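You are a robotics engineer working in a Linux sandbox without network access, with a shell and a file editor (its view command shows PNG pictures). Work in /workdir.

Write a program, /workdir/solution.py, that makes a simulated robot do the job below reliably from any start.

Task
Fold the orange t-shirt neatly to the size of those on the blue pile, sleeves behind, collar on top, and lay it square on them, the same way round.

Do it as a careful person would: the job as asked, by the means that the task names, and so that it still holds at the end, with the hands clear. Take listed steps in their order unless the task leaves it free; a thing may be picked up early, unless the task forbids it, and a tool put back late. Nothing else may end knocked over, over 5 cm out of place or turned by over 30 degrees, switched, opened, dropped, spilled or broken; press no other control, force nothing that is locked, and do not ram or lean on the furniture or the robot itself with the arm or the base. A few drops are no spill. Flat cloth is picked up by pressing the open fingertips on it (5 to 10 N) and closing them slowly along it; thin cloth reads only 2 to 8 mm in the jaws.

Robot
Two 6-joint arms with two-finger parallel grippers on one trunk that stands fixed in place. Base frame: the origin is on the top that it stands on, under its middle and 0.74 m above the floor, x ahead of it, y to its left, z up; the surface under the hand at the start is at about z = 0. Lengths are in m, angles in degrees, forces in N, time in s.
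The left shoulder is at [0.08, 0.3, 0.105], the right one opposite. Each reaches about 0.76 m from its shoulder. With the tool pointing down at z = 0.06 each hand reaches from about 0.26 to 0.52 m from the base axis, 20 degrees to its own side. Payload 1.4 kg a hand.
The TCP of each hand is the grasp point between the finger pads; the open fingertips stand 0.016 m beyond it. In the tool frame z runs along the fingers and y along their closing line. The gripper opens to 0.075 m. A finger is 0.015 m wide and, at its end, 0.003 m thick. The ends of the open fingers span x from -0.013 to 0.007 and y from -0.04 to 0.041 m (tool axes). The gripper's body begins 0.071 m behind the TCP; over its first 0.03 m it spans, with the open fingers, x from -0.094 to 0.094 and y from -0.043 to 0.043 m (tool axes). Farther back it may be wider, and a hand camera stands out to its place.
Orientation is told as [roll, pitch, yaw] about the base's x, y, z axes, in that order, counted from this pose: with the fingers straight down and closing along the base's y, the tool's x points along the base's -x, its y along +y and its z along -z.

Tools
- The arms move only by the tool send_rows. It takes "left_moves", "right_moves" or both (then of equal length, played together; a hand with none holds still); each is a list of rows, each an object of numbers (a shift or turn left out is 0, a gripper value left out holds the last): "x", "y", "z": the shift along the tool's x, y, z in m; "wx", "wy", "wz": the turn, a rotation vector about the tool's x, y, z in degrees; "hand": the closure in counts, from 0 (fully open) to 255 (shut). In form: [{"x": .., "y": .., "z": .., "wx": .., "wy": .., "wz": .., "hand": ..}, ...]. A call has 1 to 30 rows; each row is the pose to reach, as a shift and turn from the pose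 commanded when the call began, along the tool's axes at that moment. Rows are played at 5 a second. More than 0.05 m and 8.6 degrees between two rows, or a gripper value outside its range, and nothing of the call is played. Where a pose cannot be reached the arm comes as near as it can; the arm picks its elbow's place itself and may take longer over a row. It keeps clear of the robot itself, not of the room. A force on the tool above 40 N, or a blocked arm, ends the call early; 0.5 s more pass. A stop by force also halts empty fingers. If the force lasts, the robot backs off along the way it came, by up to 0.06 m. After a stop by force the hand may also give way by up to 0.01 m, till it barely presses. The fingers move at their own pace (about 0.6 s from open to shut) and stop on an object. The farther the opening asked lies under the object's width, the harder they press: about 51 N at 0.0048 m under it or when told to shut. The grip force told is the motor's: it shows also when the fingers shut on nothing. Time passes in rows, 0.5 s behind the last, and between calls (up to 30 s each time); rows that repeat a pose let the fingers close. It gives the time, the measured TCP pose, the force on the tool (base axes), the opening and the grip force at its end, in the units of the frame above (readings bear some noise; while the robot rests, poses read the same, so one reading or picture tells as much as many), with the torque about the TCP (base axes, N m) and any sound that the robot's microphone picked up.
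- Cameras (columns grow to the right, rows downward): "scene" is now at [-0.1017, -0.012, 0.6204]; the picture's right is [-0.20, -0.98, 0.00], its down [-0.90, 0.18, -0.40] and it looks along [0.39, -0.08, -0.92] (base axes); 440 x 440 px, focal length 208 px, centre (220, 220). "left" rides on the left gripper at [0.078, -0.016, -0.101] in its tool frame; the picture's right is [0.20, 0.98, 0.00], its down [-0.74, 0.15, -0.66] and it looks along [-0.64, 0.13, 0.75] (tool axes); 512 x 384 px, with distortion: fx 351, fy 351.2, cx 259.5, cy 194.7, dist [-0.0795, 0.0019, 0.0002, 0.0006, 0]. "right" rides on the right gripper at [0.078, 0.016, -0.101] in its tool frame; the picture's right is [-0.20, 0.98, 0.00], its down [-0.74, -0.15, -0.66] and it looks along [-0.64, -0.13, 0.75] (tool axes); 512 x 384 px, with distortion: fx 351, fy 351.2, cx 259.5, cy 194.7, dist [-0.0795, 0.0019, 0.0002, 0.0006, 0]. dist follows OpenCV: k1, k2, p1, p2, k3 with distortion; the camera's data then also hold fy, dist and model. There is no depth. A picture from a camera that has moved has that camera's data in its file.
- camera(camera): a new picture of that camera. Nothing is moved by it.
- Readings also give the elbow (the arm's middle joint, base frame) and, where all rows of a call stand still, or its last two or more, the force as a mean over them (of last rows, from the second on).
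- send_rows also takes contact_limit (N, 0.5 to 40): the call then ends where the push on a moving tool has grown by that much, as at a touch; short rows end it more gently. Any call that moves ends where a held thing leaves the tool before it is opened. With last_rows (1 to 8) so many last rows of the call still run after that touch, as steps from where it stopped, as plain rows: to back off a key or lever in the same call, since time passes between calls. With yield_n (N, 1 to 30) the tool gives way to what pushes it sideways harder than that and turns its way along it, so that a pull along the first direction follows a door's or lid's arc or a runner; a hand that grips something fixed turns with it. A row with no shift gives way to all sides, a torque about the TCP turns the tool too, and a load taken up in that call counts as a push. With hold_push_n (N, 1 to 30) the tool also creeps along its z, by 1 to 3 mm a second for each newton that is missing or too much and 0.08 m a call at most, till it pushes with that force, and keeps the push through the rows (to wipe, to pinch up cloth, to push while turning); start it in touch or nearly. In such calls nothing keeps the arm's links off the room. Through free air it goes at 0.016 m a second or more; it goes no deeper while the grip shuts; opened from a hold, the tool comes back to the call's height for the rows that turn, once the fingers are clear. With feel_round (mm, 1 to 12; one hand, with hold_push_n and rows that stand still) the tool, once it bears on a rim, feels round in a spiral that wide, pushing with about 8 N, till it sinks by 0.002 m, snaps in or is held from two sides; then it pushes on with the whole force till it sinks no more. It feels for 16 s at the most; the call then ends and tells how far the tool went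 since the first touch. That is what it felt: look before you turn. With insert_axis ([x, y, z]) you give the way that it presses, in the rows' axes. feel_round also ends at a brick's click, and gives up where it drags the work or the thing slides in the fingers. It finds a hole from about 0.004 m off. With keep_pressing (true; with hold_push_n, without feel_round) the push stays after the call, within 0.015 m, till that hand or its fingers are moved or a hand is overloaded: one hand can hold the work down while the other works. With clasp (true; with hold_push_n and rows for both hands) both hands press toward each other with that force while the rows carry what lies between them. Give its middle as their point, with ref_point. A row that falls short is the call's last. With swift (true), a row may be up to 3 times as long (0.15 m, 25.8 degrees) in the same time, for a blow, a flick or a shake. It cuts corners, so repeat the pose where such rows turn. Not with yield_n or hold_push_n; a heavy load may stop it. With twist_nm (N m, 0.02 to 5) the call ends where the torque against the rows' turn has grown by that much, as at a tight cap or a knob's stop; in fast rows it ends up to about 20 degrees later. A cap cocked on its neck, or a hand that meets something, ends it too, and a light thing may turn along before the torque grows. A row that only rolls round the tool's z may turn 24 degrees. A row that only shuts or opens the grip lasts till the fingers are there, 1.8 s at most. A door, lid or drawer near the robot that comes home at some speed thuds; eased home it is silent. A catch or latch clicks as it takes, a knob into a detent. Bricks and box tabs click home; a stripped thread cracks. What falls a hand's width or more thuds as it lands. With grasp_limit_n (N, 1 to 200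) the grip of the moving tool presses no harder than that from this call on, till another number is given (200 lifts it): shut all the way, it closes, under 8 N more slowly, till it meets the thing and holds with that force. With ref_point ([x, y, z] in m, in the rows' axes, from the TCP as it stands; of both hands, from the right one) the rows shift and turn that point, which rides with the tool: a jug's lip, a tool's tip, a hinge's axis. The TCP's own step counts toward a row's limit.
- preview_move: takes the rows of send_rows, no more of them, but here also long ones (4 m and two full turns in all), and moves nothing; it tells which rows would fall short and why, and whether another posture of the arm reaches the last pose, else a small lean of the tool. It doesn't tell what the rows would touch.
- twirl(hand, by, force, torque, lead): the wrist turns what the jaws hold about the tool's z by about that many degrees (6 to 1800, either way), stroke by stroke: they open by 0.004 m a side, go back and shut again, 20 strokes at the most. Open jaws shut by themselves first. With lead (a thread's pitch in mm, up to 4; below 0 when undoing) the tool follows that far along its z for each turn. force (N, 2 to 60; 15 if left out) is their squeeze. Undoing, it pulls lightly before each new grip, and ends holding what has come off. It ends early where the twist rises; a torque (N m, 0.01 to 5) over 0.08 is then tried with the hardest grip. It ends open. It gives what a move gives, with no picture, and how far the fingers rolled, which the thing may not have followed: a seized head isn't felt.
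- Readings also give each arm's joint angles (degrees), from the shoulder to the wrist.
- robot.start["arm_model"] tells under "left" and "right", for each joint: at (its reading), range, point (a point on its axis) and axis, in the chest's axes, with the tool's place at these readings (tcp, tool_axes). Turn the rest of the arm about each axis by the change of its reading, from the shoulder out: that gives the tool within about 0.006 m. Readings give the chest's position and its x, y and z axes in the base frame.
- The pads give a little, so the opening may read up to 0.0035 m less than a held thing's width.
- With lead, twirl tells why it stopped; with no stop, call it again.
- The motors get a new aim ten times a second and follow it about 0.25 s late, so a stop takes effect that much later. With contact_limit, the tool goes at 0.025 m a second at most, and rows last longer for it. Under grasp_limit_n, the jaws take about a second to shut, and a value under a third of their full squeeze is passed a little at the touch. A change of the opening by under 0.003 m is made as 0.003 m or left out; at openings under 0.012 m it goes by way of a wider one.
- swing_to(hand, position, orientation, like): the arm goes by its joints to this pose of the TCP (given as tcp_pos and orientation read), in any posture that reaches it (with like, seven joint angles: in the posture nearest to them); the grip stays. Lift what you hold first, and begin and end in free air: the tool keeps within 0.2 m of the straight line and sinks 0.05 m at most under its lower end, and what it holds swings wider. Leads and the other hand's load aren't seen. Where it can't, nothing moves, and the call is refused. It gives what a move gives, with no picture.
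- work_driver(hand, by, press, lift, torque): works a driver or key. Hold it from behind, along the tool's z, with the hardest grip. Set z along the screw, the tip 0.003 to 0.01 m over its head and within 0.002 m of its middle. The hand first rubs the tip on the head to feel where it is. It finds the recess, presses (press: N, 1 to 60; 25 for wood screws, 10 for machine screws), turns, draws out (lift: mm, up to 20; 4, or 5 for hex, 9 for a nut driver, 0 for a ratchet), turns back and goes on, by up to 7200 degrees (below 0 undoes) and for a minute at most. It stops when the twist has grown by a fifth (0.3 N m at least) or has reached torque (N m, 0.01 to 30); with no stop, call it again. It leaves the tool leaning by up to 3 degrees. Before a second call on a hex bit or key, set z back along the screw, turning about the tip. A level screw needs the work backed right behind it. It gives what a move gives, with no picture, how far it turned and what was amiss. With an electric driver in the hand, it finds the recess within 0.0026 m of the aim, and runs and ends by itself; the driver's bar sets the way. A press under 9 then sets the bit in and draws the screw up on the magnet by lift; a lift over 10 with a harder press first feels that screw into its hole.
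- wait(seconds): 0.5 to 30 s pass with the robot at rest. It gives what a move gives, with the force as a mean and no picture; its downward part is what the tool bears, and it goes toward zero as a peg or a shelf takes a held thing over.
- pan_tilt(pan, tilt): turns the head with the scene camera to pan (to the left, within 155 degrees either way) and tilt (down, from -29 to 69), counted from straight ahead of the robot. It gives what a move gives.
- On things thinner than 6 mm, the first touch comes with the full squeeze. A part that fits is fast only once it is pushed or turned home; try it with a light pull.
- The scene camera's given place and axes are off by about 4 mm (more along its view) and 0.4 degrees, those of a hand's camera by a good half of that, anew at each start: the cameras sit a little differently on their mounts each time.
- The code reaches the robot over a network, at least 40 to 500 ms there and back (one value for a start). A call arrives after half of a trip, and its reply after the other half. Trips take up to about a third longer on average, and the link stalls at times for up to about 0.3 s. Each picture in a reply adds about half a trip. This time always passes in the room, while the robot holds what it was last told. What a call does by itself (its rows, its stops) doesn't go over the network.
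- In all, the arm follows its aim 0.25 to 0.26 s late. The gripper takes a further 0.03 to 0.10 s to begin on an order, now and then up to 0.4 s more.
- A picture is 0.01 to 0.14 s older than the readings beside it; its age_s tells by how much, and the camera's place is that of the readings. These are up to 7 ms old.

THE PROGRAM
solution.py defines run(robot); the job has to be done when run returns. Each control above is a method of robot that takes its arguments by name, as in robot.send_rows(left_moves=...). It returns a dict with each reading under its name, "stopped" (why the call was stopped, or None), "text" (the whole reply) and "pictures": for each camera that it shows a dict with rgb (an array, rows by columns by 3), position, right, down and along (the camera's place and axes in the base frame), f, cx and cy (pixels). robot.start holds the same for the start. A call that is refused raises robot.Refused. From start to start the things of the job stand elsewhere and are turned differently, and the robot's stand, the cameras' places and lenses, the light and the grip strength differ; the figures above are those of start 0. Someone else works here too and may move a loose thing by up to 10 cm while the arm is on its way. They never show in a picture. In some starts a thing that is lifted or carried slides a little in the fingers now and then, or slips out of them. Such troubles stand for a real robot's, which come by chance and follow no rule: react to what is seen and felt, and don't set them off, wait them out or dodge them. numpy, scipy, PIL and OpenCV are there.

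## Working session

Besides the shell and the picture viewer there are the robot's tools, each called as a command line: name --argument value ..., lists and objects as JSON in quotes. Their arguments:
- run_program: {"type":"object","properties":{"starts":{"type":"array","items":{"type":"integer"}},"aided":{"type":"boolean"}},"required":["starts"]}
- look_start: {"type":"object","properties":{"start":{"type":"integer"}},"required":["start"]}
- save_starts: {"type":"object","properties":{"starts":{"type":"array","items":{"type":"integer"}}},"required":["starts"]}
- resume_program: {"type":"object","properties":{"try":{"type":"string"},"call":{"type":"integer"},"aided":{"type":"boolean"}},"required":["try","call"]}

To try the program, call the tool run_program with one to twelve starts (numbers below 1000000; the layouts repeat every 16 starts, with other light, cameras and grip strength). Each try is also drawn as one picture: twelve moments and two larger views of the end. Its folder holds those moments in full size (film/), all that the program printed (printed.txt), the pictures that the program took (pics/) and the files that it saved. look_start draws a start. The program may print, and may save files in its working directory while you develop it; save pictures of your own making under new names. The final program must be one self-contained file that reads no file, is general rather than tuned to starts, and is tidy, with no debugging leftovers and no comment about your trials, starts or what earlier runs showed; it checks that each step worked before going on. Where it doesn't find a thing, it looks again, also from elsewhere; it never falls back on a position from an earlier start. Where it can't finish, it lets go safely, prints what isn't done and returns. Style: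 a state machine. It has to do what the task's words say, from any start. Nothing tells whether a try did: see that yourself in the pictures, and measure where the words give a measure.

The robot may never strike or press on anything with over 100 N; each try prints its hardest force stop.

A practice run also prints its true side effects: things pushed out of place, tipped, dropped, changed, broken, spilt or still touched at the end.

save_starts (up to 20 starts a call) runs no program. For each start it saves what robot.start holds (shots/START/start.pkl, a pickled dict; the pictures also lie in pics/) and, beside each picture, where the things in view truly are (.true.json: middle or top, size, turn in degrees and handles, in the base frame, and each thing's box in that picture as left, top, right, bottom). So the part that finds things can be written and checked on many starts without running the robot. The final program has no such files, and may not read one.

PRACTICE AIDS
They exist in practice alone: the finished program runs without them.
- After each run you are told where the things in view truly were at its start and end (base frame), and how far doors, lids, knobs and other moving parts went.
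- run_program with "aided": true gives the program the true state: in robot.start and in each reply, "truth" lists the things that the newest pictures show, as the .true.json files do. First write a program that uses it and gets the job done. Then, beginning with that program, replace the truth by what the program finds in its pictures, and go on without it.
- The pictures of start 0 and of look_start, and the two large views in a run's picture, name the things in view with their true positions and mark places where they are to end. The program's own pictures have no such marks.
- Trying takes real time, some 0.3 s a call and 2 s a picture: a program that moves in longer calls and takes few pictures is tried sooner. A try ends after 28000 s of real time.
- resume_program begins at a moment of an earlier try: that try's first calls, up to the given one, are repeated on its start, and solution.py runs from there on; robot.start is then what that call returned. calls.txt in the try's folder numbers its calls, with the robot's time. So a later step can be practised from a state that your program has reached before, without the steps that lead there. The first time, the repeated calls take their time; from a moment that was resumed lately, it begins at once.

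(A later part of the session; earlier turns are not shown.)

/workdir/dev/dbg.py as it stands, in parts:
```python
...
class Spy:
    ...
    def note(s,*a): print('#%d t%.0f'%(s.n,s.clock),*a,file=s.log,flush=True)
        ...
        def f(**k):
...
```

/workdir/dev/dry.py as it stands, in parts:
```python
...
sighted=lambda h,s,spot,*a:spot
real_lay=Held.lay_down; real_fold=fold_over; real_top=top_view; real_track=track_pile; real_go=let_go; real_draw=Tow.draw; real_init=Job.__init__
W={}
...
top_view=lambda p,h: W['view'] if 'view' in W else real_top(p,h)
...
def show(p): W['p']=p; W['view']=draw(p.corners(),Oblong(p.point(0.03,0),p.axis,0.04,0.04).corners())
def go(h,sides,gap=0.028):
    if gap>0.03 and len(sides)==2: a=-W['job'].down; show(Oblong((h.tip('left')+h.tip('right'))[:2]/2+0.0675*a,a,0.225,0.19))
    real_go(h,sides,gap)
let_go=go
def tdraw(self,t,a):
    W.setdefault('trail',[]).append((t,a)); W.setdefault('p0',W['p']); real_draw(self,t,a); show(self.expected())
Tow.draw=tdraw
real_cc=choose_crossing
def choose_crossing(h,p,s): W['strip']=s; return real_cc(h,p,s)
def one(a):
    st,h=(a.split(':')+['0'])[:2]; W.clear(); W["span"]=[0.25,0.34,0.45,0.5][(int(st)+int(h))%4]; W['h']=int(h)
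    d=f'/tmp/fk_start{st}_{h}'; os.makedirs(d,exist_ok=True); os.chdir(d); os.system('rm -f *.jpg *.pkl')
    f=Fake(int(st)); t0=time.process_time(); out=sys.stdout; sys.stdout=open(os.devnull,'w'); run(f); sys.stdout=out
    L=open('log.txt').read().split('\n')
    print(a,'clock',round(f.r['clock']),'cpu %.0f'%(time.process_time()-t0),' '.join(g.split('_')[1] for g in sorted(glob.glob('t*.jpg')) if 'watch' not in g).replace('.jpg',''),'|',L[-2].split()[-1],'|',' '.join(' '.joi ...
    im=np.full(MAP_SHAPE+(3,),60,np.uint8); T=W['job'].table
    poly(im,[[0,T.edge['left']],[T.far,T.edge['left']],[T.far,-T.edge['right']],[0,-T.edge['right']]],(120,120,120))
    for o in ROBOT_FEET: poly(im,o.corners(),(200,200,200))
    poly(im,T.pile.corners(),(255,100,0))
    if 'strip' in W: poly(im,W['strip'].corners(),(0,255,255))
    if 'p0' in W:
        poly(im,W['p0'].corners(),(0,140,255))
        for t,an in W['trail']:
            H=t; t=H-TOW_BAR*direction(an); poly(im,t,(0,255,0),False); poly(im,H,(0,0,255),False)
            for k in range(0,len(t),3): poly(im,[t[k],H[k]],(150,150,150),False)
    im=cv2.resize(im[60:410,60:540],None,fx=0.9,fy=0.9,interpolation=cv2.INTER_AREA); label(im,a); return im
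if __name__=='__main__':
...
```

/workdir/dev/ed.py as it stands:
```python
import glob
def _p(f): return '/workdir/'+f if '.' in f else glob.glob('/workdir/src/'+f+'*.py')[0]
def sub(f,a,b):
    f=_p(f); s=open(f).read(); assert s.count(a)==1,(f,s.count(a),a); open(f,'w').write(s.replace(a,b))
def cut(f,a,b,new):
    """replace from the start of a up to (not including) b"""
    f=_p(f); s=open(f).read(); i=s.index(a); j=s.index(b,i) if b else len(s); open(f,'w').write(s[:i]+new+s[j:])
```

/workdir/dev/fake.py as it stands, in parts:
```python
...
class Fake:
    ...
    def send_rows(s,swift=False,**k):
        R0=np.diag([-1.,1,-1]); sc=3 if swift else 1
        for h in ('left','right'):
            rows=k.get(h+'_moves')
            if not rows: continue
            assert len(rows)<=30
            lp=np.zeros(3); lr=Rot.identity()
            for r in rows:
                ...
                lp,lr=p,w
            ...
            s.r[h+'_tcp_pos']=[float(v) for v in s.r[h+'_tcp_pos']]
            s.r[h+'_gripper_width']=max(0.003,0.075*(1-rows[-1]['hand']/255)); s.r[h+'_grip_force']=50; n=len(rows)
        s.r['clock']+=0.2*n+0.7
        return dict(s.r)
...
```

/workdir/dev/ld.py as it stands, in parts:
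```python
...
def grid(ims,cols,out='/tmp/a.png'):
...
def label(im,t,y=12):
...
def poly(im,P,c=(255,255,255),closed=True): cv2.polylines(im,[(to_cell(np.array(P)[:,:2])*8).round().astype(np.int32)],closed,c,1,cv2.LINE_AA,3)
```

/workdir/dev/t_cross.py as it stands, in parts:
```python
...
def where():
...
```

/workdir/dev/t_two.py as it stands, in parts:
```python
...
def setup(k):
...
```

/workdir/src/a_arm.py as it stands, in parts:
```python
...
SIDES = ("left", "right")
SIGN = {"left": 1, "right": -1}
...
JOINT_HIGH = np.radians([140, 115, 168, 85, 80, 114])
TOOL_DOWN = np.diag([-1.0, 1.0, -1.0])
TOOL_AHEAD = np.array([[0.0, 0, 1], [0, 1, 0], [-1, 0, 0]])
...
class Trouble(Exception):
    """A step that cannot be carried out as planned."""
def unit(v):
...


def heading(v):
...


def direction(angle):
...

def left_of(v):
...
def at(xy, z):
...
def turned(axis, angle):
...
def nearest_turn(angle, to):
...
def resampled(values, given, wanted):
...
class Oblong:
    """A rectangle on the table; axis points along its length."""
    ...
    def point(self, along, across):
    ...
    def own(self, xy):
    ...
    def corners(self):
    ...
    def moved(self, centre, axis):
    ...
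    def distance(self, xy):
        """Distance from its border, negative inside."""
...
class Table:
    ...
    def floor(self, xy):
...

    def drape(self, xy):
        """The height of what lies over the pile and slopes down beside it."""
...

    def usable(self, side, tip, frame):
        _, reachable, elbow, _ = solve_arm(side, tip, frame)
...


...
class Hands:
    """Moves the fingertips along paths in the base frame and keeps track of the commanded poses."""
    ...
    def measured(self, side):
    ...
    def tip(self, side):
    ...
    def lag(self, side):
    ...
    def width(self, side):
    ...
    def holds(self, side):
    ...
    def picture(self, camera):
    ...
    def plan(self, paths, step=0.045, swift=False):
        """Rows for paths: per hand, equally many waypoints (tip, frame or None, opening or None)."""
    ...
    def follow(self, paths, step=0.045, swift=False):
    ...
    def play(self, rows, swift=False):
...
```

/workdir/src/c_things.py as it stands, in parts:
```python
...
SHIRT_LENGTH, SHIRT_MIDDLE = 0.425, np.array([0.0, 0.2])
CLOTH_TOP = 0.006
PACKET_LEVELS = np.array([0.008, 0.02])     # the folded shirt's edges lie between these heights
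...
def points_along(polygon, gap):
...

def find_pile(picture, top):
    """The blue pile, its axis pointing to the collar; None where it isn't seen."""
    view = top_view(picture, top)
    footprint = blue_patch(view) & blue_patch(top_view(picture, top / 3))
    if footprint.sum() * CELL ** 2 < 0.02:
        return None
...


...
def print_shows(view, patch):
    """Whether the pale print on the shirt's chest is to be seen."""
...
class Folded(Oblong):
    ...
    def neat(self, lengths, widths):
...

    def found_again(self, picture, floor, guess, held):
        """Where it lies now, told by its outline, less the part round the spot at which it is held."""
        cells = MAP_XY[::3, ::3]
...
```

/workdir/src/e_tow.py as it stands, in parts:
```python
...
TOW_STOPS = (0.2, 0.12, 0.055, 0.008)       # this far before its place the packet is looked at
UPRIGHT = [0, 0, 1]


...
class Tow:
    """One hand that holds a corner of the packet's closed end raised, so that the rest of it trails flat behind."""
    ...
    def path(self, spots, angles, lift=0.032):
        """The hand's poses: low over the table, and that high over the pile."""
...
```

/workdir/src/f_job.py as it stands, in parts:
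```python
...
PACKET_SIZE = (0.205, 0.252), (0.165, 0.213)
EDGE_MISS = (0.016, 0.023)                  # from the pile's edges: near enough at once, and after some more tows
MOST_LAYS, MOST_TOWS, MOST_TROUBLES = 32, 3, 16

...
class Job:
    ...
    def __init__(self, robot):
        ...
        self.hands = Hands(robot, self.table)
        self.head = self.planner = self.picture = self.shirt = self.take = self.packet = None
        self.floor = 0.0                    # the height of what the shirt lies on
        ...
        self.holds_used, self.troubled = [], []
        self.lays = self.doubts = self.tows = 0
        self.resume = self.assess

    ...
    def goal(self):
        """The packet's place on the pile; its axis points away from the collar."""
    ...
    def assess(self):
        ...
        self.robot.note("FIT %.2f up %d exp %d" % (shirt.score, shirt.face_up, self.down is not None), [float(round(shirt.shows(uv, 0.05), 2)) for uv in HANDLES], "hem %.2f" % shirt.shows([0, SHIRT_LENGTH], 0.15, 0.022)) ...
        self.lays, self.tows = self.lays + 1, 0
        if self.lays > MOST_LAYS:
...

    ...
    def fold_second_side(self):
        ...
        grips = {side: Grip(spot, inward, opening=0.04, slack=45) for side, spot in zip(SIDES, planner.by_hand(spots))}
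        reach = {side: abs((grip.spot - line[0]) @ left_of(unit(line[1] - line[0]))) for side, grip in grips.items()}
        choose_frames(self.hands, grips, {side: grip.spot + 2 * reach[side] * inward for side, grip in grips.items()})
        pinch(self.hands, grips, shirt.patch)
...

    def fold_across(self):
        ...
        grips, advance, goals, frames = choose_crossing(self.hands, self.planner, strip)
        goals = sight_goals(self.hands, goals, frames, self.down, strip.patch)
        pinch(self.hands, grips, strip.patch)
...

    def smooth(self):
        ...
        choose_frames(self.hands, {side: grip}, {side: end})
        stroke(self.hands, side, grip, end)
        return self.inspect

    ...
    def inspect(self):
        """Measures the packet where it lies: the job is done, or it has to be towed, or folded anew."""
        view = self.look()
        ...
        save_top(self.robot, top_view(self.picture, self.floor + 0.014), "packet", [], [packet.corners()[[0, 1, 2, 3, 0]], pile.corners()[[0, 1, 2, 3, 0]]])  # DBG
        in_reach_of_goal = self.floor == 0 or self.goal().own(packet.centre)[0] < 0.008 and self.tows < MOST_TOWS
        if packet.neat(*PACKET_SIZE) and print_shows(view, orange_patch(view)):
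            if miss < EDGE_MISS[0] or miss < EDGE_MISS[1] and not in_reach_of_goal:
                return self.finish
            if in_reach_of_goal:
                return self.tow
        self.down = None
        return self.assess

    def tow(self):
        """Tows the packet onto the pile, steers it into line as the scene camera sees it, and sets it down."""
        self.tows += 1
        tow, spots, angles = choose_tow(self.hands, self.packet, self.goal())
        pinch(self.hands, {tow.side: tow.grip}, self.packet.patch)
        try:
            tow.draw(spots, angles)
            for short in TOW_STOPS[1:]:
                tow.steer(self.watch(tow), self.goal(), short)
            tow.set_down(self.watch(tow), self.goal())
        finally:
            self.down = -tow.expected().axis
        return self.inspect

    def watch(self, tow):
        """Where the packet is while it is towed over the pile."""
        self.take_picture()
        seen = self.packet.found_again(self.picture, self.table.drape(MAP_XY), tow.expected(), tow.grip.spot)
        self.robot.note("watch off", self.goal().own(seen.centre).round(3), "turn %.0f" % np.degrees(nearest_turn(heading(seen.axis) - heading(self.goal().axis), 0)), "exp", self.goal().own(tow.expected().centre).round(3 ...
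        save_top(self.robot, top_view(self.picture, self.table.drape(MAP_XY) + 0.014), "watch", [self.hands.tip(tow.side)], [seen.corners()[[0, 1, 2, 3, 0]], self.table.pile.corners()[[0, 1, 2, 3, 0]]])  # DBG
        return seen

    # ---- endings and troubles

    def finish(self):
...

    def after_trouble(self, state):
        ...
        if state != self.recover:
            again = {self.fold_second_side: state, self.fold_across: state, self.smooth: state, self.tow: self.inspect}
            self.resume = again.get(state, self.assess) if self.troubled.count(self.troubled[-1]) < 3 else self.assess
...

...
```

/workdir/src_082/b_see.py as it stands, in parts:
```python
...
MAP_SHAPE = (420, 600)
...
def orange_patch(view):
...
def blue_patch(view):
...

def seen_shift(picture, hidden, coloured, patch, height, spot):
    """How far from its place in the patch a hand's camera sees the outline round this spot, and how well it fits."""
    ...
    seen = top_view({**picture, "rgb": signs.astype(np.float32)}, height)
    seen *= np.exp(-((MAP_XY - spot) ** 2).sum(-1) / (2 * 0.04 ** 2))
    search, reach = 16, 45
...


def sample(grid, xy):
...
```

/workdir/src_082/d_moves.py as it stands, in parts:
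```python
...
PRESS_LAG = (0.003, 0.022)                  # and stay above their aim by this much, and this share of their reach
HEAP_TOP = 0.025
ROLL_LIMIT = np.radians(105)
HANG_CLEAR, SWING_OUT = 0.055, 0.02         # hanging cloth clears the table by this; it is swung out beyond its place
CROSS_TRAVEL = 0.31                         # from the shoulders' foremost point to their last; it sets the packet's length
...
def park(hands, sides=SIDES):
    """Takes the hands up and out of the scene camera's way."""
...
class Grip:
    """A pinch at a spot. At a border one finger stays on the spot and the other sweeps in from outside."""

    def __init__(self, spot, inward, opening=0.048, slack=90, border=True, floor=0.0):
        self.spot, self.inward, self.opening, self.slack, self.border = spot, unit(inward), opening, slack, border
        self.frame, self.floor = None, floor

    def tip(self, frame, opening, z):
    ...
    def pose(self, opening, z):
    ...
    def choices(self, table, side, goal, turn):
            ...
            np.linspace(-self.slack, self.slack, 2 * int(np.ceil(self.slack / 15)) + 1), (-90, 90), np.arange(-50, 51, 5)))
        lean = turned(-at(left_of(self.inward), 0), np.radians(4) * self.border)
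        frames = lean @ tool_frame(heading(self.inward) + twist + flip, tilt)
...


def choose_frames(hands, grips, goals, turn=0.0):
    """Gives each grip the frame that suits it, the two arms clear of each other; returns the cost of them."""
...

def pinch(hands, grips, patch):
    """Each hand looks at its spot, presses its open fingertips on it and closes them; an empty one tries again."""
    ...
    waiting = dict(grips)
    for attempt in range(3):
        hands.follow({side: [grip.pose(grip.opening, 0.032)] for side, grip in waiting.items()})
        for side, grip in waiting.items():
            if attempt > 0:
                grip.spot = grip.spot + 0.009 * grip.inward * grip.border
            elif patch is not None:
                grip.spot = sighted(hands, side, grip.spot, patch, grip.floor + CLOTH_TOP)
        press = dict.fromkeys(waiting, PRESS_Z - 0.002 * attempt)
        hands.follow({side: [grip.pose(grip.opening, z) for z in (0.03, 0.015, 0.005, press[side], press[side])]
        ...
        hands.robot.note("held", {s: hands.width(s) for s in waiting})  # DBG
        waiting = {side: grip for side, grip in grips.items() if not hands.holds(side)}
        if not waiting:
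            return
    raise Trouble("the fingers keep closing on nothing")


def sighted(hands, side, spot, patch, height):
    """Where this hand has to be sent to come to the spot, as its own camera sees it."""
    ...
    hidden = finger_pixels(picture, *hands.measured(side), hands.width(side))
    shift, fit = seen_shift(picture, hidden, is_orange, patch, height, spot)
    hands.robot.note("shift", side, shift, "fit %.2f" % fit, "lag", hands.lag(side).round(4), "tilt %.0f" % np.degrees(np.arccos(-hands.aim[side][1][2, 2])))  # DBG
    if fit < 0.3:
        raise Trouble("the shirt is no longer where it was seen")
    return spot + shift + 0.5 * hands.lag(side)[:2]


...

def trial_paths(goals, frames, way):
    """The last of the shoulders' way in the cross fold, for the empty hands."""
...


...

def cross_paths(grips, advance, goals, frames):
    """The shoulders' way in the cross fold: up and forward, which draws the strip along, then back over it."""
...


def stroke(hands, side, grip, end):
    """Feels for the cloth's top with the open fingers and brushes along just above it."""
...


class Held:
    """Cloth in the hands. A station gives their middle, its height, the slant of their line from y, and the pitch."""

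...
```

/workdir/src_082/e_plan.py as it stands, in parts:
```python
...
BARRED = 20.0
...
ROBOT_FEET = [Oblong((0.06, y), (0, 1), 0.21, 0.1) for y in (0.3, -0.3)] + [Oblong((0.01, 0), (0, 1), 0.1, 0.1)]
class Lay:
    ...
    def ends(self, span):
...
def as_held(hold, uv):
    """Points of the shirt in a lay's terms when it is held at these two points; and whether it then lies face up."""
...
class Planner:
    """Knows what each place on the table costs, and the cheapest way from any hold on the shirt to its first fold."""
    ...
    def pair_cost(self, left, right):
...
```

```bash
cd /workdir; cp -r src src_092; git mv 2>/dev/null; rm src/e_tow.py; cat > src/e_tocarry.py <<'E'


# ---------------------------------------------------------------- carrying the folded shirt onto the pile

CARRY_BITE = np.array([0.036, 0.026])       # from the packet's closed end and its side to a grip
CARRY_HEIGHTS = np.array([0.15, 0.17, 0.19])    # the lower, the better its flaps stay shut
TRAILS = np.array([0.11, 0.08, 0.055])      # how far the collar then trails behind the hands
LIFT = np.array([[0.05, 0.007, 0], [0.11, 0.022, 10], [0.15, 0.047, 20], [0.19, 0.085, 25]])    # height, way back, lean
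LANDING = np.array([[0.103, 0.127, 22], [0.088, 0.087, 22], [0.063, 0.047, 20], [0.038, 0.022, 15], [0.014, -0.008, 10]])
ENTRY = 0.172                               # this far before their places the hands come into line with the pile
TAUT = 0.006
UPRIGHT = [0, 0, 1]
POSTS = np.array([[0.06, 0.3], [0.06, -0.3], [0.01, 0]])


def closed_corners(packet, goal):
    """Where the hands hold the packet; each takes the corner that is on its side at the goal."""
    across = np.sign(goal.axis[0]) * (packet.width / 2 - CARRY_BITE[1])
    return {side: packet.point(packet.length / 2 - CARRY_BITE[0], sign * across) for side, sign in SIGN.items()}


def between(start, end, count):
    """The bodies on the way from one to the other, along a new first axis."""
    t = np.linspace(0, 1, count).reshape(-1, *[1] * max(start.axis.ndim, end.axis.ndim))
    turn = nearest_turn(heading(end.axis) - heading(start.axis), 0)
    return start.moved(start.centre + t * (end.centre - start.centre), direction(heading(start.axis) + t[..., 0] * turn))


def hand_line(spots, axis, back):
    """The line between the two hands as a body with no length, drawn back from these spots."""
    line = spots["left"] - spots["right"]
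    ahead = -left_of(line) * np.sign((-left_of(line) * axis).sum(-1, keepdims=True))
    return Oblong((spots["left"] + spots["right"]) / 2 - back * axis, ahead, 0.0, np.linalg.norm(line, axis=-1).mean())


def carrying_costs(planner, places, goal, height):
    """For each place of the packet: the cost of taking it up there and bringing it into line with the pile."""
    spots, trail = closed_corners(places, goal), np.interp(height, CARRY_HEIGHTS, TRAILS)
    lines = between(hand_line(spots, places.axis, np.interp(height, *LIFT.T[:2])),
                    hand_line(closed_corners(goal, goal), goal.axis, ENTRY), 8)
    hanging = np.array([lines.point(-back * trail, across) for back in (0.3, 0.8) for across in (-0.09, -0.03, 0.03, 0.09)])
    steps = np.diff(lines.point(-trail, 0), axis=0)
    costs = 1.5 * np.linalg.norm(steps, axis=-1).sum(0) + 15 * np.maximum(0, -(steps * lines.axis[1:]).sum(-1)).sum(0)
    costs += 60 * np.maximum(0, 0.005 - planner.pile.distance(hanging)).max((0, 1))
    costs += 60 * np.maximum(0, 0.05 - np.linalg.norm(hanging[..., None, :] - POSTS, axis=-1)).max((0, 1, 3))
    costs += 0.4 * nearest_turn(heading(places.axis) - heading(goal.axis), 0) ** 2 + 25 * (height - CARRY_HEIGHTS[0])
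    return costs + planner.pair_cost(spots["left"], spots["right"])


def sliding_costs(planner, packet, places):
    """For each hand and place: the cost of sliding the packet there."""
    ways = between(packet, places, 6)
    rim = np.array([ways.point(*spot)[1:] for spot in packet.own(points_along(packet.corners(), 0.1))])
    costs = 1 + 2 * np.linalg.norm(places.centre - packet.centre, axis=-1) + 0.3 * nearest_turn(heading(places.axis) - heading(packet.axis), 0) ** 2
    costs += 60 * np.maximum(0, 0.025 - sample(planner.clear, rim)).max((0, 1)) + 40 * np.maximum(0, 0.015 - sample(planner.inside, rim)).max((0, 1))
    return {side: costs + 0.5 * sample(planner.pinching[side], ways.centre).max(0) for side in SIDES}


class Carry:
    """Both hands hold the corners of the packet's closed end up, so that the collar end trails behind them."""

    def __init__(self, hands, packet, goal, height):
        self.hands, self.packet, self.goal, self.height = hands, packet, goal, height
        self.floor, self.ends = hands.table.floor(packet.centre), closed_corners(goal, goal)
        self.grips = {side: Grip(spot, -direction(heading(packet.axis) + np.sign(packet.own(spot)[1]) * np.radians(25)),
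                                 opening=0.04 if self.floor else 0.055, slack=30, floor=self.floor, thick=not self.floor)
                      for side, spot in closed_corners(packet, goal).items()}
        choose_frames(hands, self.grips, self.ends, nearest_turn(heading(goal.axis) - heading(packet.axis), 0))
        rows = hands.plan({side: [self.grips[side].pose(0, z) for z in (0.12, 0.01)] + path for side, path in self.paths().items()})
        self.frames = {side: rows[side][-1][1] for side in SIDES}

    def paths(self):
        """Up, across into line with the pile, and down over its edge, which keeps the cloth in tension."""
        starts, top = {side: grip.spot for side, grip in self.grips.items()}, self.hands.table.pile_top
        height = CARRY_HEIGHTS[-1] if self.floor else self.height
        lift = np.vstack([LIFT[LIFT[:, 0] < height], resampled(LIFT, LIFT[:, 0], [height])])
        stations = [(hand_line(starts, self.packet.axis, back), self.floor + z, lean) for z, back, lean in lift]
        first, entry = stations[-1][0], hand_line(self.ends, self.goal.axis, ENTRY)
        way = between(first, entry, 6)
        stations += [(entry.moved(centre, axis), z, lift[-1, 2]) for centre, axis, z in zip(
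            way.centre, way.axis, np.interp(range(6), (4, 5), (self.floor + height, self.height)))][1:]
        stations += [(hand_line(self.ends, self.goal.axis, back), top + z, lean) for z, back, lean in LANDING]
        return {side: [(at(line.point(0, np.sign(first.own(starts[side])[1]) * (line.width / 2 + TAUT)), z),
                        turned(at(left_of(line.axis), 0), np.radians(lean))
                        @ turned(UPRIGHT, heading(line.axis) - heading(first.axis)) @ self.grips[side].frame, None)
                       for line, z, lean in stations] for side in SIDES}


class Slide:
    """One hand presses on the packet's middle and takes it along over the table."""

    def __init__(self, hands, side, packet, place):
        self.hands, self.side, self.place = hands, side, place
        self.turn = 1.1 * nearest_turn(heading(place.axis) - heading(packet.axis), 0)
        self.grip = Grip(packet.centre, packet.axis, opening=0.07, border=False)
        choose_frames(hands, {side: self.grip}, {side: place.centre}, self.turn)
        hands.plan({side: [self.grip.pose(0.07, z) for z in (0.12, 0.01)] + brushing(self.grip, place.centre, self.turn, 0.0)})


def choose_carry(hands, planner, packet, goal, may_slide):
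    """A carry from where the packet lies, or else a slide to a place that suits a carry better."""
    x, y, turn = (values.ravel() for values in np.meshgrid(
        np.arange(0.12, 0.56, 0.02), np.arange(-0.36, 0.37, 0.02), np.radians(np.arange(-100, 101, 10))))
    places = packet.moved(np.vstack([packet.centre, np.c_[x, y]]), np.vstack([packet.axis, direction(heading(goal.axis) + turn)]))
    carrying, sliding = [carrying_costs(planner, places, goal, height) for height in CARRY_HEIGHTS], sliding_costs(planner, packet, places)
    heights, costs = CARRY_HEIGHTS[np.argmin(carrying, 0)], np.min(carrying, 0)
    costs[1:] += np.minimum(*sliding.values())[1:] + (0 if may_slide else BARRED)
    for _ in range(30):
        k = costs.argmin()
        place, side = packet.moved(places.centre[k], places.axis[k]), min(SIDES, key=lambda side: sliding[side][k])
        try:
            carry = Carry(hands, place, goal, heights[k])
            hands.robot.note("CARRY", k and side, place.centre.round(3), np.degrees(heading(place.axis)).round(), "z", heights[k], "cost %.1f (carry %.1f, as is %.1f)" % (costs[k], np.min(carrying, 0)[k], np.min(carrying, 0)[0]), "tilts", [int(np.degrees(np.arccos(-f[2, 2]))) for f in [g.frame for g in carry.grips.values()] + list(carry.frames.values())], "tries", _)  # DBG
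            return Slide(hands, side, packet, place) if k else carry
        except Trouble as trouble:
            hands.robot.note("no carry", k and side, place.centre.round(3), np.degrees(heading(place.axis)).round(), trouble)  # DBG
            costs[(np.linalg.norm(places.centre - place.centre, axis=1) < 0.035) & (places.axis @ place.axis > 0.96)] = np.inf
    raise Trouble("the hands cannot carry the shirt to the pile")
E
python3 - <<'E'
exec(open('dev/ed.py').read())
cut('b_see','def seen_shift','    seen *= np.exp','''def seen_shift(picture, hidden, coloured, patch, levels, spot):
    """How far from its place in the patch a hand's camera sees the outline round this spot, and how well it fits."""
    signs = np.where(coloured(picture["rgb"]), 1.0, -1.0) * ~hidden
    seen = np.min([top_view({**picture, "rgb": signs.astype(np.float32)}, level) for level in levels], 0)
''')
sub('d_moves','''border=True, floor=0.0):
        self.spot, self.inward, self.opening, self.slack, self.border = spot, unit(inward), opening, slack, border
        self.frame, self.floor = None, floor
''','''border=True, floor=0.0, thick=False):
        self.spot, self.inward, self.opening, self.slack, self.border = spot, unit(inward), opening, slack, border
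        self.frame, self.floor, self.thick = None, floor, thick
''')
sub('d_moves','np.radians(4) * self.border','np.radians(9 if self.thick else 4) * self.border')
sub('d_moves','def pinch(hands, grips, patch):','def pinch(hands, grips, patch, levels=(CLOTH_TOP,)):')
sub('d_moves','''    for attempt in range(3):
        hands.follow({side: [grip.pose(grip.opening, 0.032)] for side, grip in waiting.items()})
        for side, grip in waiting.items():
            if attempt > 0:
                grip.spot = grip.spot + 0.009 * grip.inward * grip.border
            elif patch is not None:
                grip.spot = sighted(hands, side, grip.spot, patch, grip.floor + CLOTH_TOP)
''','''    for attempt in range(3):
        hands.follow({side: [grip.pose(grip.opening, 0.032)] for side, grip in waiting.items()})
        for side, grip in waiting.items():
            if attempt > 0:
                grip.spot = grip.spot + 0.009 * grip.inward * (grip.border and not grip.thick)
            elif patch is not None:
                grip.spot = sighted(hands, side, grip.spot, patch, grip.floor + np.array(levels))
''')
sub('d_moves','''if not hands.holds(side)}
        if not waiting:
            return
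''','''
                   if not hands.holds(side) or grip.thick and attempt < 2 and hands.width(side) < ALL_LAYERS}
        if not waiting:
            return
''')
sub('d_moves','grips.items() \n','grips.items()\n')
sub('d_moves','HEAP_TOP = 0.025\n','HEAP_TOP = 0.025\nALL_LAYERS = 0.0033                         # the jaws read at least this on the whole packet\n')
sub('d_moves','def sighted(hands, side, spot, patch, height):','def sighted(hands, side, spot, patch, levels, coloured=is_orange):')
sub('d_moves','is_orange, patch, height, spot)','coloured, patch, levels, spot)')
sub('d_moves','"the shirt is no longer where it was seen"','"the cloth is no longer where it was seen"')
cut('d_moves','def trial_paths','def cross_paths','''def trial_paths(goals, frames, way, floor=0.0):
    """The last of a way to these goals, for the empty hands."""
    return {side: [(at(goals[side] - back * way, floor + z), frames[side], 0.02) for back, z in ((0.05, 0.13), (0.025, 0.085), (0, 0.04))]
            for side in SIDES}


def sight_goals(hands, paths, patch, levels, coloured=is_orange):
    """The empty hands try the places that they are to come to later; returns the corrected places."""
    hands.follow({side: path[:-1] for side, path in paths.items()}, step=0.12, swift=True)
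    hands.follow({side: path[-1:] for side, path in paths.items()})
    seen = {side: sighted(hands, side, hands.tip(side)[:2], patch, levels, coloured) for side in SIDES}
    hands.follow({side: [(hands.tip(side) + [0, 0, 0.06], None, None)] for side in SIDES}, step=0.12, swift=True)
    return seen


''')
cut('d_moves','def stroke','class Held','''def brushing(grip, end, turn, level):
    """The way of open fingers that go along at one height, turning evenly, and then rise."""
    return [(at(grip.spot + share * (end - grip.spot), level + up), turned(UPRIGHT, share * turn) @ grip.frame, None)
            for share, up in [(0, 0.003)] + [(share, 0) for share in np.linspace(0, 1, 7)] + [(1, 0), (1, 0.02), (1, 0.05)]]


def stroke(hands, side, grip, end, turn, above):
    """Feels for the cloth's top with the open fingers and goes along that far above it; below 0 they press on it."""
    hands.follow({side: [grip.pose(grip.opening, z) for z in (0.12, 0.05)]}, step=0.12, swift=True)
    hands.follow({side: [grip.pose(grip.opening, z) for z in (0.03, 0.015, 0.002, 0.002)]})
    hands.robot.note("stroke lag", hands.lag(side).round(4))  # DBG
    hands.follow({side: brushing(grip, end, turn, hands.measured(side)[0][2] + above)}, step=0.03)


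''')
sub('e_tocarry','UPRIGHT = [0, 0, 1]\n','')
sub('a_arm','TOOL_DOWN = np.diag','UPRIGHT = [0, 0, 1]\nTOOL_DOWN = np.diag')
sub('f_job','sight_goals(self.hands, goals, frames, self.down, strip.patch)','sight_goals(self.hands, trial_paths(goals, frames, self.down), strip.patch, [CLOTH_TOP])')
sub('f_job','stroke(self.hands, side, grip, end)','stroke(self.hands, side, grip, end, 0.0, 0.008)')
cut('f_job','        in_reach_of_goal =','    # ---- endings','''        if packet.neat(*PACKET_SIZE) and print_shows(view, orange_patch(view)):
            if miss < EDGE_MISS[self.carries > 1]:
                return self.finish
            if self.carries < MOST_CARRIES:
                self.way = choose_carry(self.hands, self.planner, packet, self.goal(), not self.floor and self.slides < MOST_SLIDES)
                return self.carry if isinstance(self.way, Carry) else self.slide
        self.down = None
        return self.assess

    def slide(self):
        """Slides the packet over the table to where both hands can take it up well."""
        slide, self.slides = self.way, self.slides + 1
        stroke(self.hands, slide.side, slide.grip, slide.place.centre, slide.turn, -0.008)
        self.down = -slide.place.axis
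        return self.inspect

    def carry(self):
        """Tries the places on the pile with empty hands, then takes the packet up and lays it there."""
        carry, hands, top = self.way, self.hands, self.table.pile_top
        if not self.floor:
            carry.ends = sight_goals(hands, trial_paths(carry.ends, carry.frames, carry.goal.axis, top),
                                     pile_footprint(self.picture, top), (top / 3, top), is_blue)
        pinch(hands, carry.grips, self.packet.patch, PACKET_LEVELS)
        if self.floor:
            planned = closed_corners(self.packet, carry.goal)
            carry.ends = {side: end + carry.grips[side].spot - planned[side] for side, end in carry.ends.items()}
        self.carries, self.down = self.carries + 1, -carry.goal.axis
        hands.follow(carry.paths(), step=0.035)
        let_go(hands, SIDES, gap=0.035)
        return self.inspect

''')
sub('f_job','self.tow: self.inspect}','self.slide: self.inspect,\n                     self.carry: self.inspect, self.inspect: self.inspect}')
sub('f_job','or it has to be towed, or folded anew','or it has to be moved, or folded anew')
sub('f_job','EDGE_MISS = (0.016, 0.023)                  # from the pile\'s edges: near enough at once, and after some more tows\nMOST_LAYS, MOST_TOWS, MOST_TROUBLES = 32, 3, 16','EDGE_MISS = (0.021, 0.024)                  # from the pile\'s edges: near enough at once, and after another carry\nMOST_LAYS, MOST_SLIDES, MOST_CARRIES, MOST_TROUBLES = 32, 3, 3, 16')
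sub('f_job','self.lays = self.doubts = self.tows = 0','self.lays = self.doubts = self.slides = self.carries = 0')
sub('f_job','self.lays, self.tows = self.lays + 1, 0','self.lays, self.slides, self.carries = self.lays + 1, 0, 0')
sub('f_job','self.take = self.packet = None','self.take = self.packet = self.way = None')
sub('c_things','''def find_pile(picture, top):
    """The blue pile, its axis pointing to the collar; None where it isn't seen."""
    view = top_view(picture, top)
    footprint = blue_patch(view) & blue_patch(top_view(picture, top / 3))
''','''def pile_footprint(picture, top):
    return blue_patch(top_view(picture, top)) & blue_patch(top_view(picture, top / 3))


def find_pile(picture, top):
    """The blue pile, its axis pointing to the collar; None where it isn't seen."""
    view, footprint = top_view(picture, top), pile_footprint(picture, top)
''')
cut('c_things','\n    def found_again',None,'')
cut('a_arm','    def drape','    def usable','')
# dry run hooks
sub('dev/dry.py','real_draw=Tow.draw; ','real_paths=Carry.paths; real_stroke=stroke; ')
cut('dev/dry.py','def tdraw','real_cc=','''def stroke(h,side,grip,end,turn,above):
    real_stroke(h,side,grip,end,turn,above); W.setdefault('p0',W['p'])
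    if above<0: show(W['p'].moved(end,direction(heading(W['p'].axis)+turn/1.1))); W['p1']=W['p']
pile_footprint0=pile_footprint
''')
sub('dev/dry.py',"    if gap>0.03 and len(sides)==2: a=","    if sys._getframe(1).f_code.co_name=='carry': W.setdefault('p0',W['p']); W['trail']=W['job'].way.paths(); show(W['job'].goal())\n    elif gap>0.03 and len(sides)==2: a=")
cut('dev/dry.py',"        for t,an in W['trail']","    im=cv2.resize","""        if 'p1' in W: poly(im,W['p1'].corners(),(0,255,0))
        if 'trail' in W:
            for a_,b_ in zip(*W['trail'].values()): poly(im,[a_[0],b_[0]],(150,150,250),False)
""")
sub('dev/dry.py',"' tow ' in l","' CARRY' in l")
E
cat > dev/t_carry.py <<'E'
# carry planning from the usual packet poses in all layouts
import sys,os; sys.path.insert(0,'/workdir/dev')
from fake import Fake
exec(open('/workdir/dev/t_two.py').read().split('A=np.radians')[0]); exec(open('/workdir/dev/dbg.py').read())
def one(k):
    s,T=setup(k); d=f'/tmp/fk_start{k}_c'; os.makedirs(d,exist_ok=True); os.chdir(d)
    r=Spy(Fake(k)); H=Hands(r,T); park(H); f=f'/tmp/planner{k}.pkl'
    if os.path.exists(f) and not os.environ.get('NEW'): P=pickle.load(open(f,'rb')); P.hands=H
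    else: P=Planner(H); P.hands=None; pickle.dump(P,open(f,'wb')); P.hands=H
    mid,neck=P.fold_lay.place(as_held(P.fold_hold,np.array([[0,SHIRT_LENGTH/2],[0,0]]))[0]); strip=Oblong(mid,neck-mid,0.42,0.186)
    grips,adv,goals,frames=choose_crossing(H,P,strip); p=Oblong((goals['left']+goals['right'])/2+0.0675*strip.axis,strip.axis,0.222,0.198)
    g=p.moved(T.pile.centre,-T.pile.axis); t0=time.process_time()
    im=np.full(MAP_SHAPE+(3,),60,np.uint8); poly(im,[[0,T.edge['left']],[T.far,T.edge['left']],[T.far,-T.edge['right']],[0,-T.edge['right']]],(120,120,120))
    for o in ROBOT_FEET: poly(im,o.corners(),(200,200,200))
    poly(im,T.pile.corners(),(255,100,0)); poly(im,p.corners()[[1,2,3,0]],(0,140,255),False)
    try:
        for n in range(4):
            w=choose_carry(H,P,p,g,n<3)
            if isinstance(w,Carry): break
            stroke(H,w.side,w.grip,w.place.centre,w.turn,-0.008); park(H)
            p=w.place.moved(w.place.centre+np.random.RandomState(k).normal(0,0.008,2),w.place.axis); poly(im,p.corners()[[1,2,3,0]],(0,255,0),False)
        for a,b in zip(*w.paths().values()): poly(im,[a[0],b[0]],(150,150,250),False)
        global sighted; sighted=lambda h,s,spot,*a:spot
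        sight_goals(H,trial_paths(w.ends,w.frames,g.axis,0.042),None,None); pinch(H,w.grips,None); rows=H.plan(w.paths(),0.035); H.play(rows); let_go(H,SIDES,0.035); park(H)
        r.note('rows',len(rows['left']),'twist',[int(np.degrees(Rotation.from_matrix(w.paths()[s][-1][1].T@rows[s][-1][1]).magnitude())) for s in SIDES])
    except Trouble as e: r.note('TROUBLE',e)
    L=[' '.join(l.split()[2:]) for l in open('log.txt') if l[0]=='#' and any(w in l for w in('CARRY','TROUBLE','rows')+(('no carry',) if os.environ.get('V') else ()))]
    print(k,'cpu %.0f'%(time.process_time()-t0),'\n    '.join(L),flush=True)
    im=cv2.resize(im[40:410,60:540],None,fx=0.72,fy=0.72,interpolation=cv2.INTER_AREA); label(im,str(k)); return im
if __name__=='__main__':
    import multiprocessing as mp
    with mp.Pool(2) as p: grid(p.map(one,[int(a) for a in sys.argv[1:]] or range(16),1),4)
E
sed -i 's/max(0.003,0.075/max(0.004,0.075/' dev/fake.py; time python3 dev/t_carry.py
```

```text
1 cpu 5 CARRY left [0.24 0.1 ] -39.0 z 0.15 cost 2.4 (carry 0.7, as is 23.9) tilts [13, 13, 29, 17] tries 0
    CARRY 0 [0.253 0.095] -39.0 z 0.15 cost 0.7 (carry 0.7, as is 0.7) tilts [19, 17, 32, 19] tries 0
    rows 27 twist [36, 9]
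0 cpu 7 CARRY left [0.5 0.06] 160.0 z 0.15 cost 2.7 (carry 0.9, as is 5.8) tilts [15, 17, 32, 20] tries 1
    CARRY 0 [0.514 0.063] 160.0 z 0.15 cost 0.9 (carry 0.9, as is 0.9) tilts [17, 17, 33, 20] tries 0
    TROUBLE the arms would come too near each other
2 cpu 4 CARRY left [0.26 0.12] -42.0 z 0.15 cost 2.3 (carry 0.7, as is 23.2) tilts [13, 13, 29, 15] tries 0
    CARRY 0 [0.257 0.12 ] -42.0 z 0.15 cost 0.7 (carry 0.7, as is 0.7) tilts [13, 13, 29, 15] tries 0
    rows 28 twist [47, 10]
3 cpu 5 CARRY left [0.28 0.14] -39.0 z 0.15 cost 2.4 (carry 0.7, as is 24.5) tilts [31, 10, 30, 27] tries 0
    CARRY 0 [0.294 0.143] -39.0 z 0.15 cost 0.7 (carry 0.7, as is 0.7) tilts [17, 13, 21, 16] tries 0
    rows 28 twist [33, 10]
4 cpu 7 CARRY left [0.38 0.06] 162.0 z 0.15 cost 2.0 (carry 0.5, as is 2.2) tilts [9, 26, 19, 48] tries 0
    CARRY 0 [0.38 0.064] 162.0 z 0.15 cost 0.5 (carry 0.5, as is 0.5) tilts [8, 8, 29, 21] tries 0
    rows 29 twist [42, 31]
5 cpu 5 CARRY left [0.26 0.1 ] -43.0 z 0.15 cost 2.2 (carry 0.7, as is 22.6) tilts [13, 13, 38, 15] tries 0
    CARRY 0 [0.264 0.097] -43.0 z 0.15 cost 0.7 (carry 0.7, as is 0.7) tilts [13, 13, 38, 15] tries 0
    rows 28 twist [46, 9]
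6 cpu 6 CARRY left [0.28 0.06] -44.0 z 0.15 cost 2.2 (carry 0.7, as is 22.4) tilts [10, 17, 40, 18] tries 0
    CARRY 0 [0.278 0.066] -44.0 z 0.15 cost 0.7 (carry 0.7, as is 0.7) tilts [13, 13, 45, 14] tries 0
    rows 28 twist [61, 10]
7 cpu 6 CARRY left [ 0.22 -0.02] -35.0 z 0.15 cost 2.6 (carry 0.8, as is 23.6) tilts [25, 17, 39, 14] tries 0
    CARRY 0 [ 0.234 -0.024] -35.0 z 0.15 cost 0.9 (carry 0.9, as is 0.9) tilts [31, 7, 47, 5] tries 0
    rows 28 twist [20, 20]
8 cpu 6 CARRY left [0.28 0.24] -61.0 z 0.15 cost 6.7 (carry 5.5, as is 7.1) tilts [7, 31, 15, 30] tries 0
    CARRY 0 [0.281 0.249] -61.0 z 0.15 cost 5.5 (carry 5.5, as is 5.5) tilts [7, 31, 15, 30] tries 0
    rows 33 twist [0, 10]
9 cpu 4 CARRY left [0.26 0.12] -29.0 z 0.15 cost 2.3 (carry 0.6, as is 23.8) tilts [31, 10, 30, 12] tries 0
    CARRY 0 [0.26 0.118] -29.0 z 0.15 cost 0.6 (carry 0.6, as is 0.6) tilts [31, 10, 30, 12] tries 0
    rows 27 twist [34, 10]
10 cpu 6 CARRY left [0.26 0.12] -53.0 z 0.15 cost 2.6 (carry 1.2, as is 23.7) tilts [19, 13, 25, 15] tries 0
    CARRY 0 [0.271 0.126] -53.0 z 0.15 cost 1.3 (carry 1.3, as is 1.3) tilts [13, 13, 19, 15] tries 0
    rows 30 twist [42, 10]
11 cpu 19 TROUBLE the hands cannot carry the shirt to the pile
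12 cpu 4 CARRY 0 [ 0.275 -0.05 ] 116.0 z 0.15 cost 1.7 (carry 1.7, as is 1.7) tilts [21, 10, 12, 39] tries 0
    rows 37 twist [82, 46]
13 cpu 7 CARRY left [0.16 0.08] -51.0 z 0.17 cost 4.6 (carry 3.1, as is 25.6) tilts [7, 31, 26, 23] tries 0
    CARRY 0 [0.154 0.086] -51.0 z 0.17 cost 3.2 (carry 3.2, as is 3.2) tilts [9, 38, 28, 27] tries 0
    rows 40 twist [19, 19]
14 cpu 6 CARRY right [0.4 0. ] 166.0 z 0.15 cost 2.1 (carry 0.5, as is 3.0) tilts [10, 16, 13, 35] tries 0
    CARRY 0 [0.412 0.001] 166.0 z 0.15 cost 0.5 (carry 0.5, as is 0.5) tilts [10, 16, 13, 35] tries 0
    rows 27 twist [57, 19]
15 cpu 5 CARRY left [0.22 0.08] -51.0 z 0.15 cost 3.1 (carry 1.2, as is 24.2) tilts [13, 7, 20, 8] tries 0
    CARRY 0 [0.218 0.083] -51.0 z 0.15 cost 1.2 (carry 1.2, as is 1.2) tilts [13, 7, 20, 8] tries 0
    rows 33 twist [47, 10]
real	3m56.126s
user	7m6.742s
sys	0m23.074s
```

View /tmp/a.png

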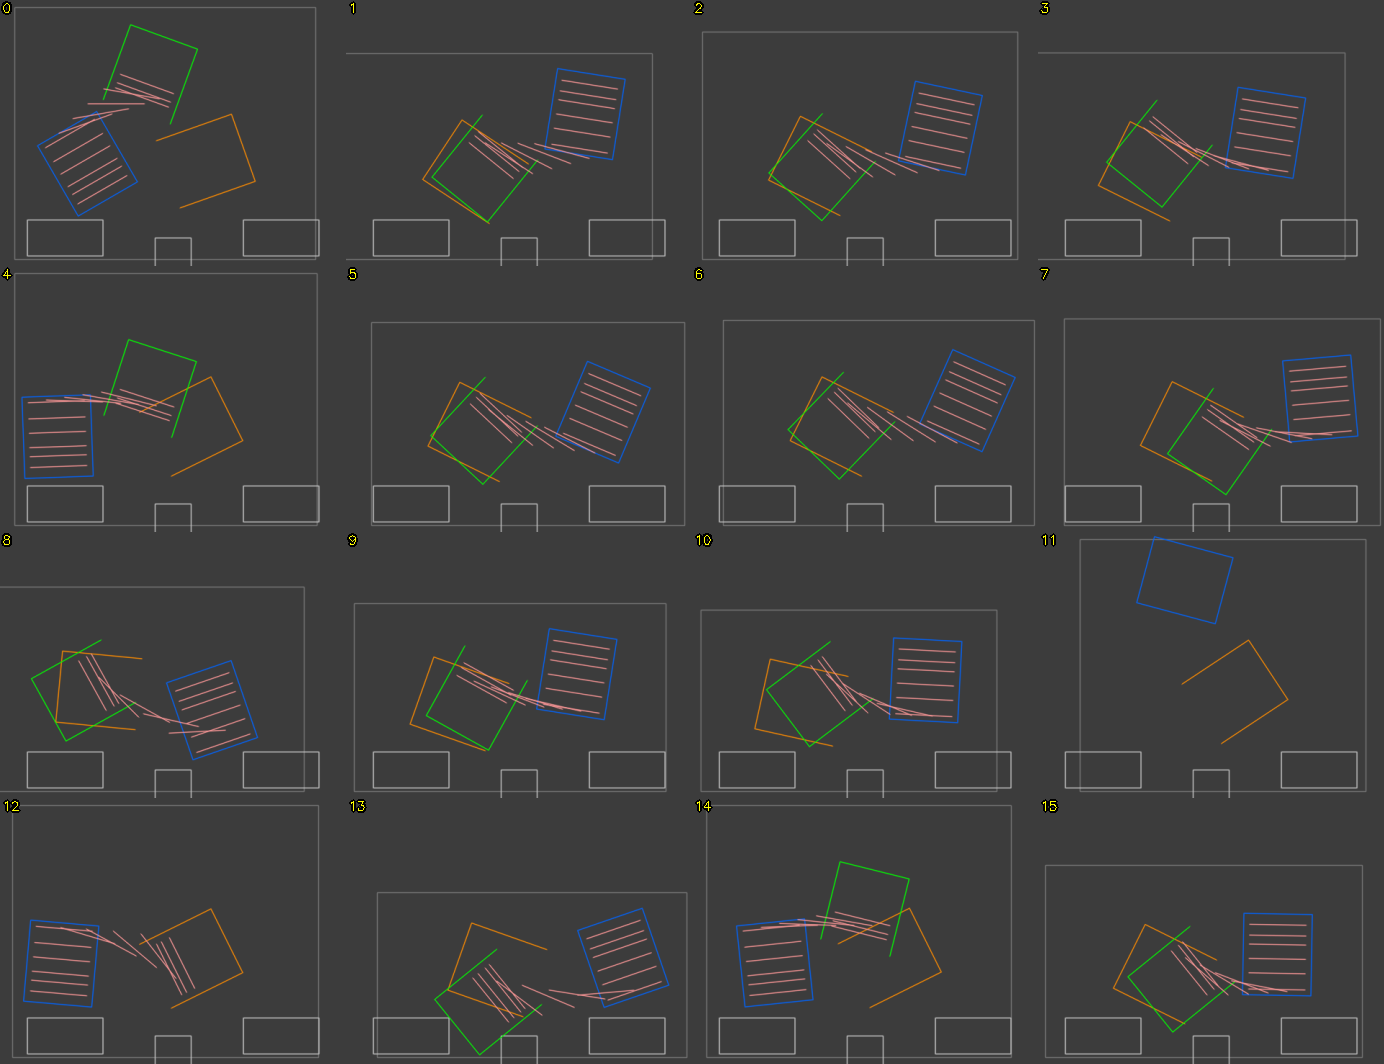

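```bash
cd /workdir; grep -h "no carry" /tmp/fk_start11_c/log.txt | cut -c1-150 | head -12; tail -5 /tmp/fk_start0_c/log.txt | cut -c1-200
```

```text
#3 t1 no carry left [ 0.28 -0.06] 75.0 the right hand cannot reach [0.685 0.133 0.056]
#3 t1 no carry right [ 0.32 -0.06] 85.0 the right hand cannot reach [0.685 0.133 0.056]
#3 t1 no carry right [ 0.3 -0.1] 75.0 the right hand cannot reach [0.685 0.133 0.056]
#3 t1 no carry right [ 0.32 -0.02] 75.0 the right hand cannot reach [0.685 0.133 0.056]
#3 t1 no carry left [ 0.28 -0.06] 95.0 the right hand cannot reach [0.685 0.133 0.056]
#3 t1 no carry right [ 0.34 -0.12] 75.0 the right hand cannot reach [0.685 0.133 0.056]
#3 t1 no carry left [ 0.28 -0.02] 75.0 the right hand cannot reach [0.685 0.133 0.056]
#3 t1 no carry right [ 0.26 -0.1 ] 75.0 the right hand cannot reach [0.685 0.133 0.056]
#3 t1 no carry right [ 0.32 -0.1 ] 95.0 the right hand cannot reach [0.685 0.133 0.056]
#3 t1 no carry left [ 0.24 -0.06] 75.0 the right hand cannot reach [0.685 0.133 0.056]
#3 t1 no carry right [ 0.3  -0.14] 75.0 the right hand cannot reach [0.685 0.133 0.056]
#3 t1 no carry right [ 0.28 -0.1 ] 95.0 the right hand cannot reach [0.685 0.133 0.056]
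  7 send_rows t10.7 w32 L [0.38518, 0.30956, 0.346] F[0.3, 0.0, -0.6] w0.0750 g50 n=6 | 
#7 t11 CARRY 0 [0.514 0.063] 160.0 z 0.15 cost 0.9 (carry 0.9, as is 0.9) tilts [17, 17, 33, 20] tries 0
  8 send_rows t13.0 w35 L [0.18534, 0.28125, 0.14217] F[0.3, 0.0, -0.6] w0.0200 g50 R [0.258, 0.14176, 0.14079] F[0.6, 0.6, 0.9] w0.0200 g50 n=8 | 
  9 send_rows t14.7 w35 L [0.17091, 0.26527, 0.09661] F[0.3, 0.0, -0.6] w0.0200 g50 R [0.23726, 0.1316, 0.09695] F[0.6, 0.6, 0.9] w0.0200 g50 n=5 | 
#9 t15 TROUBLE the arms would come too near each other
```

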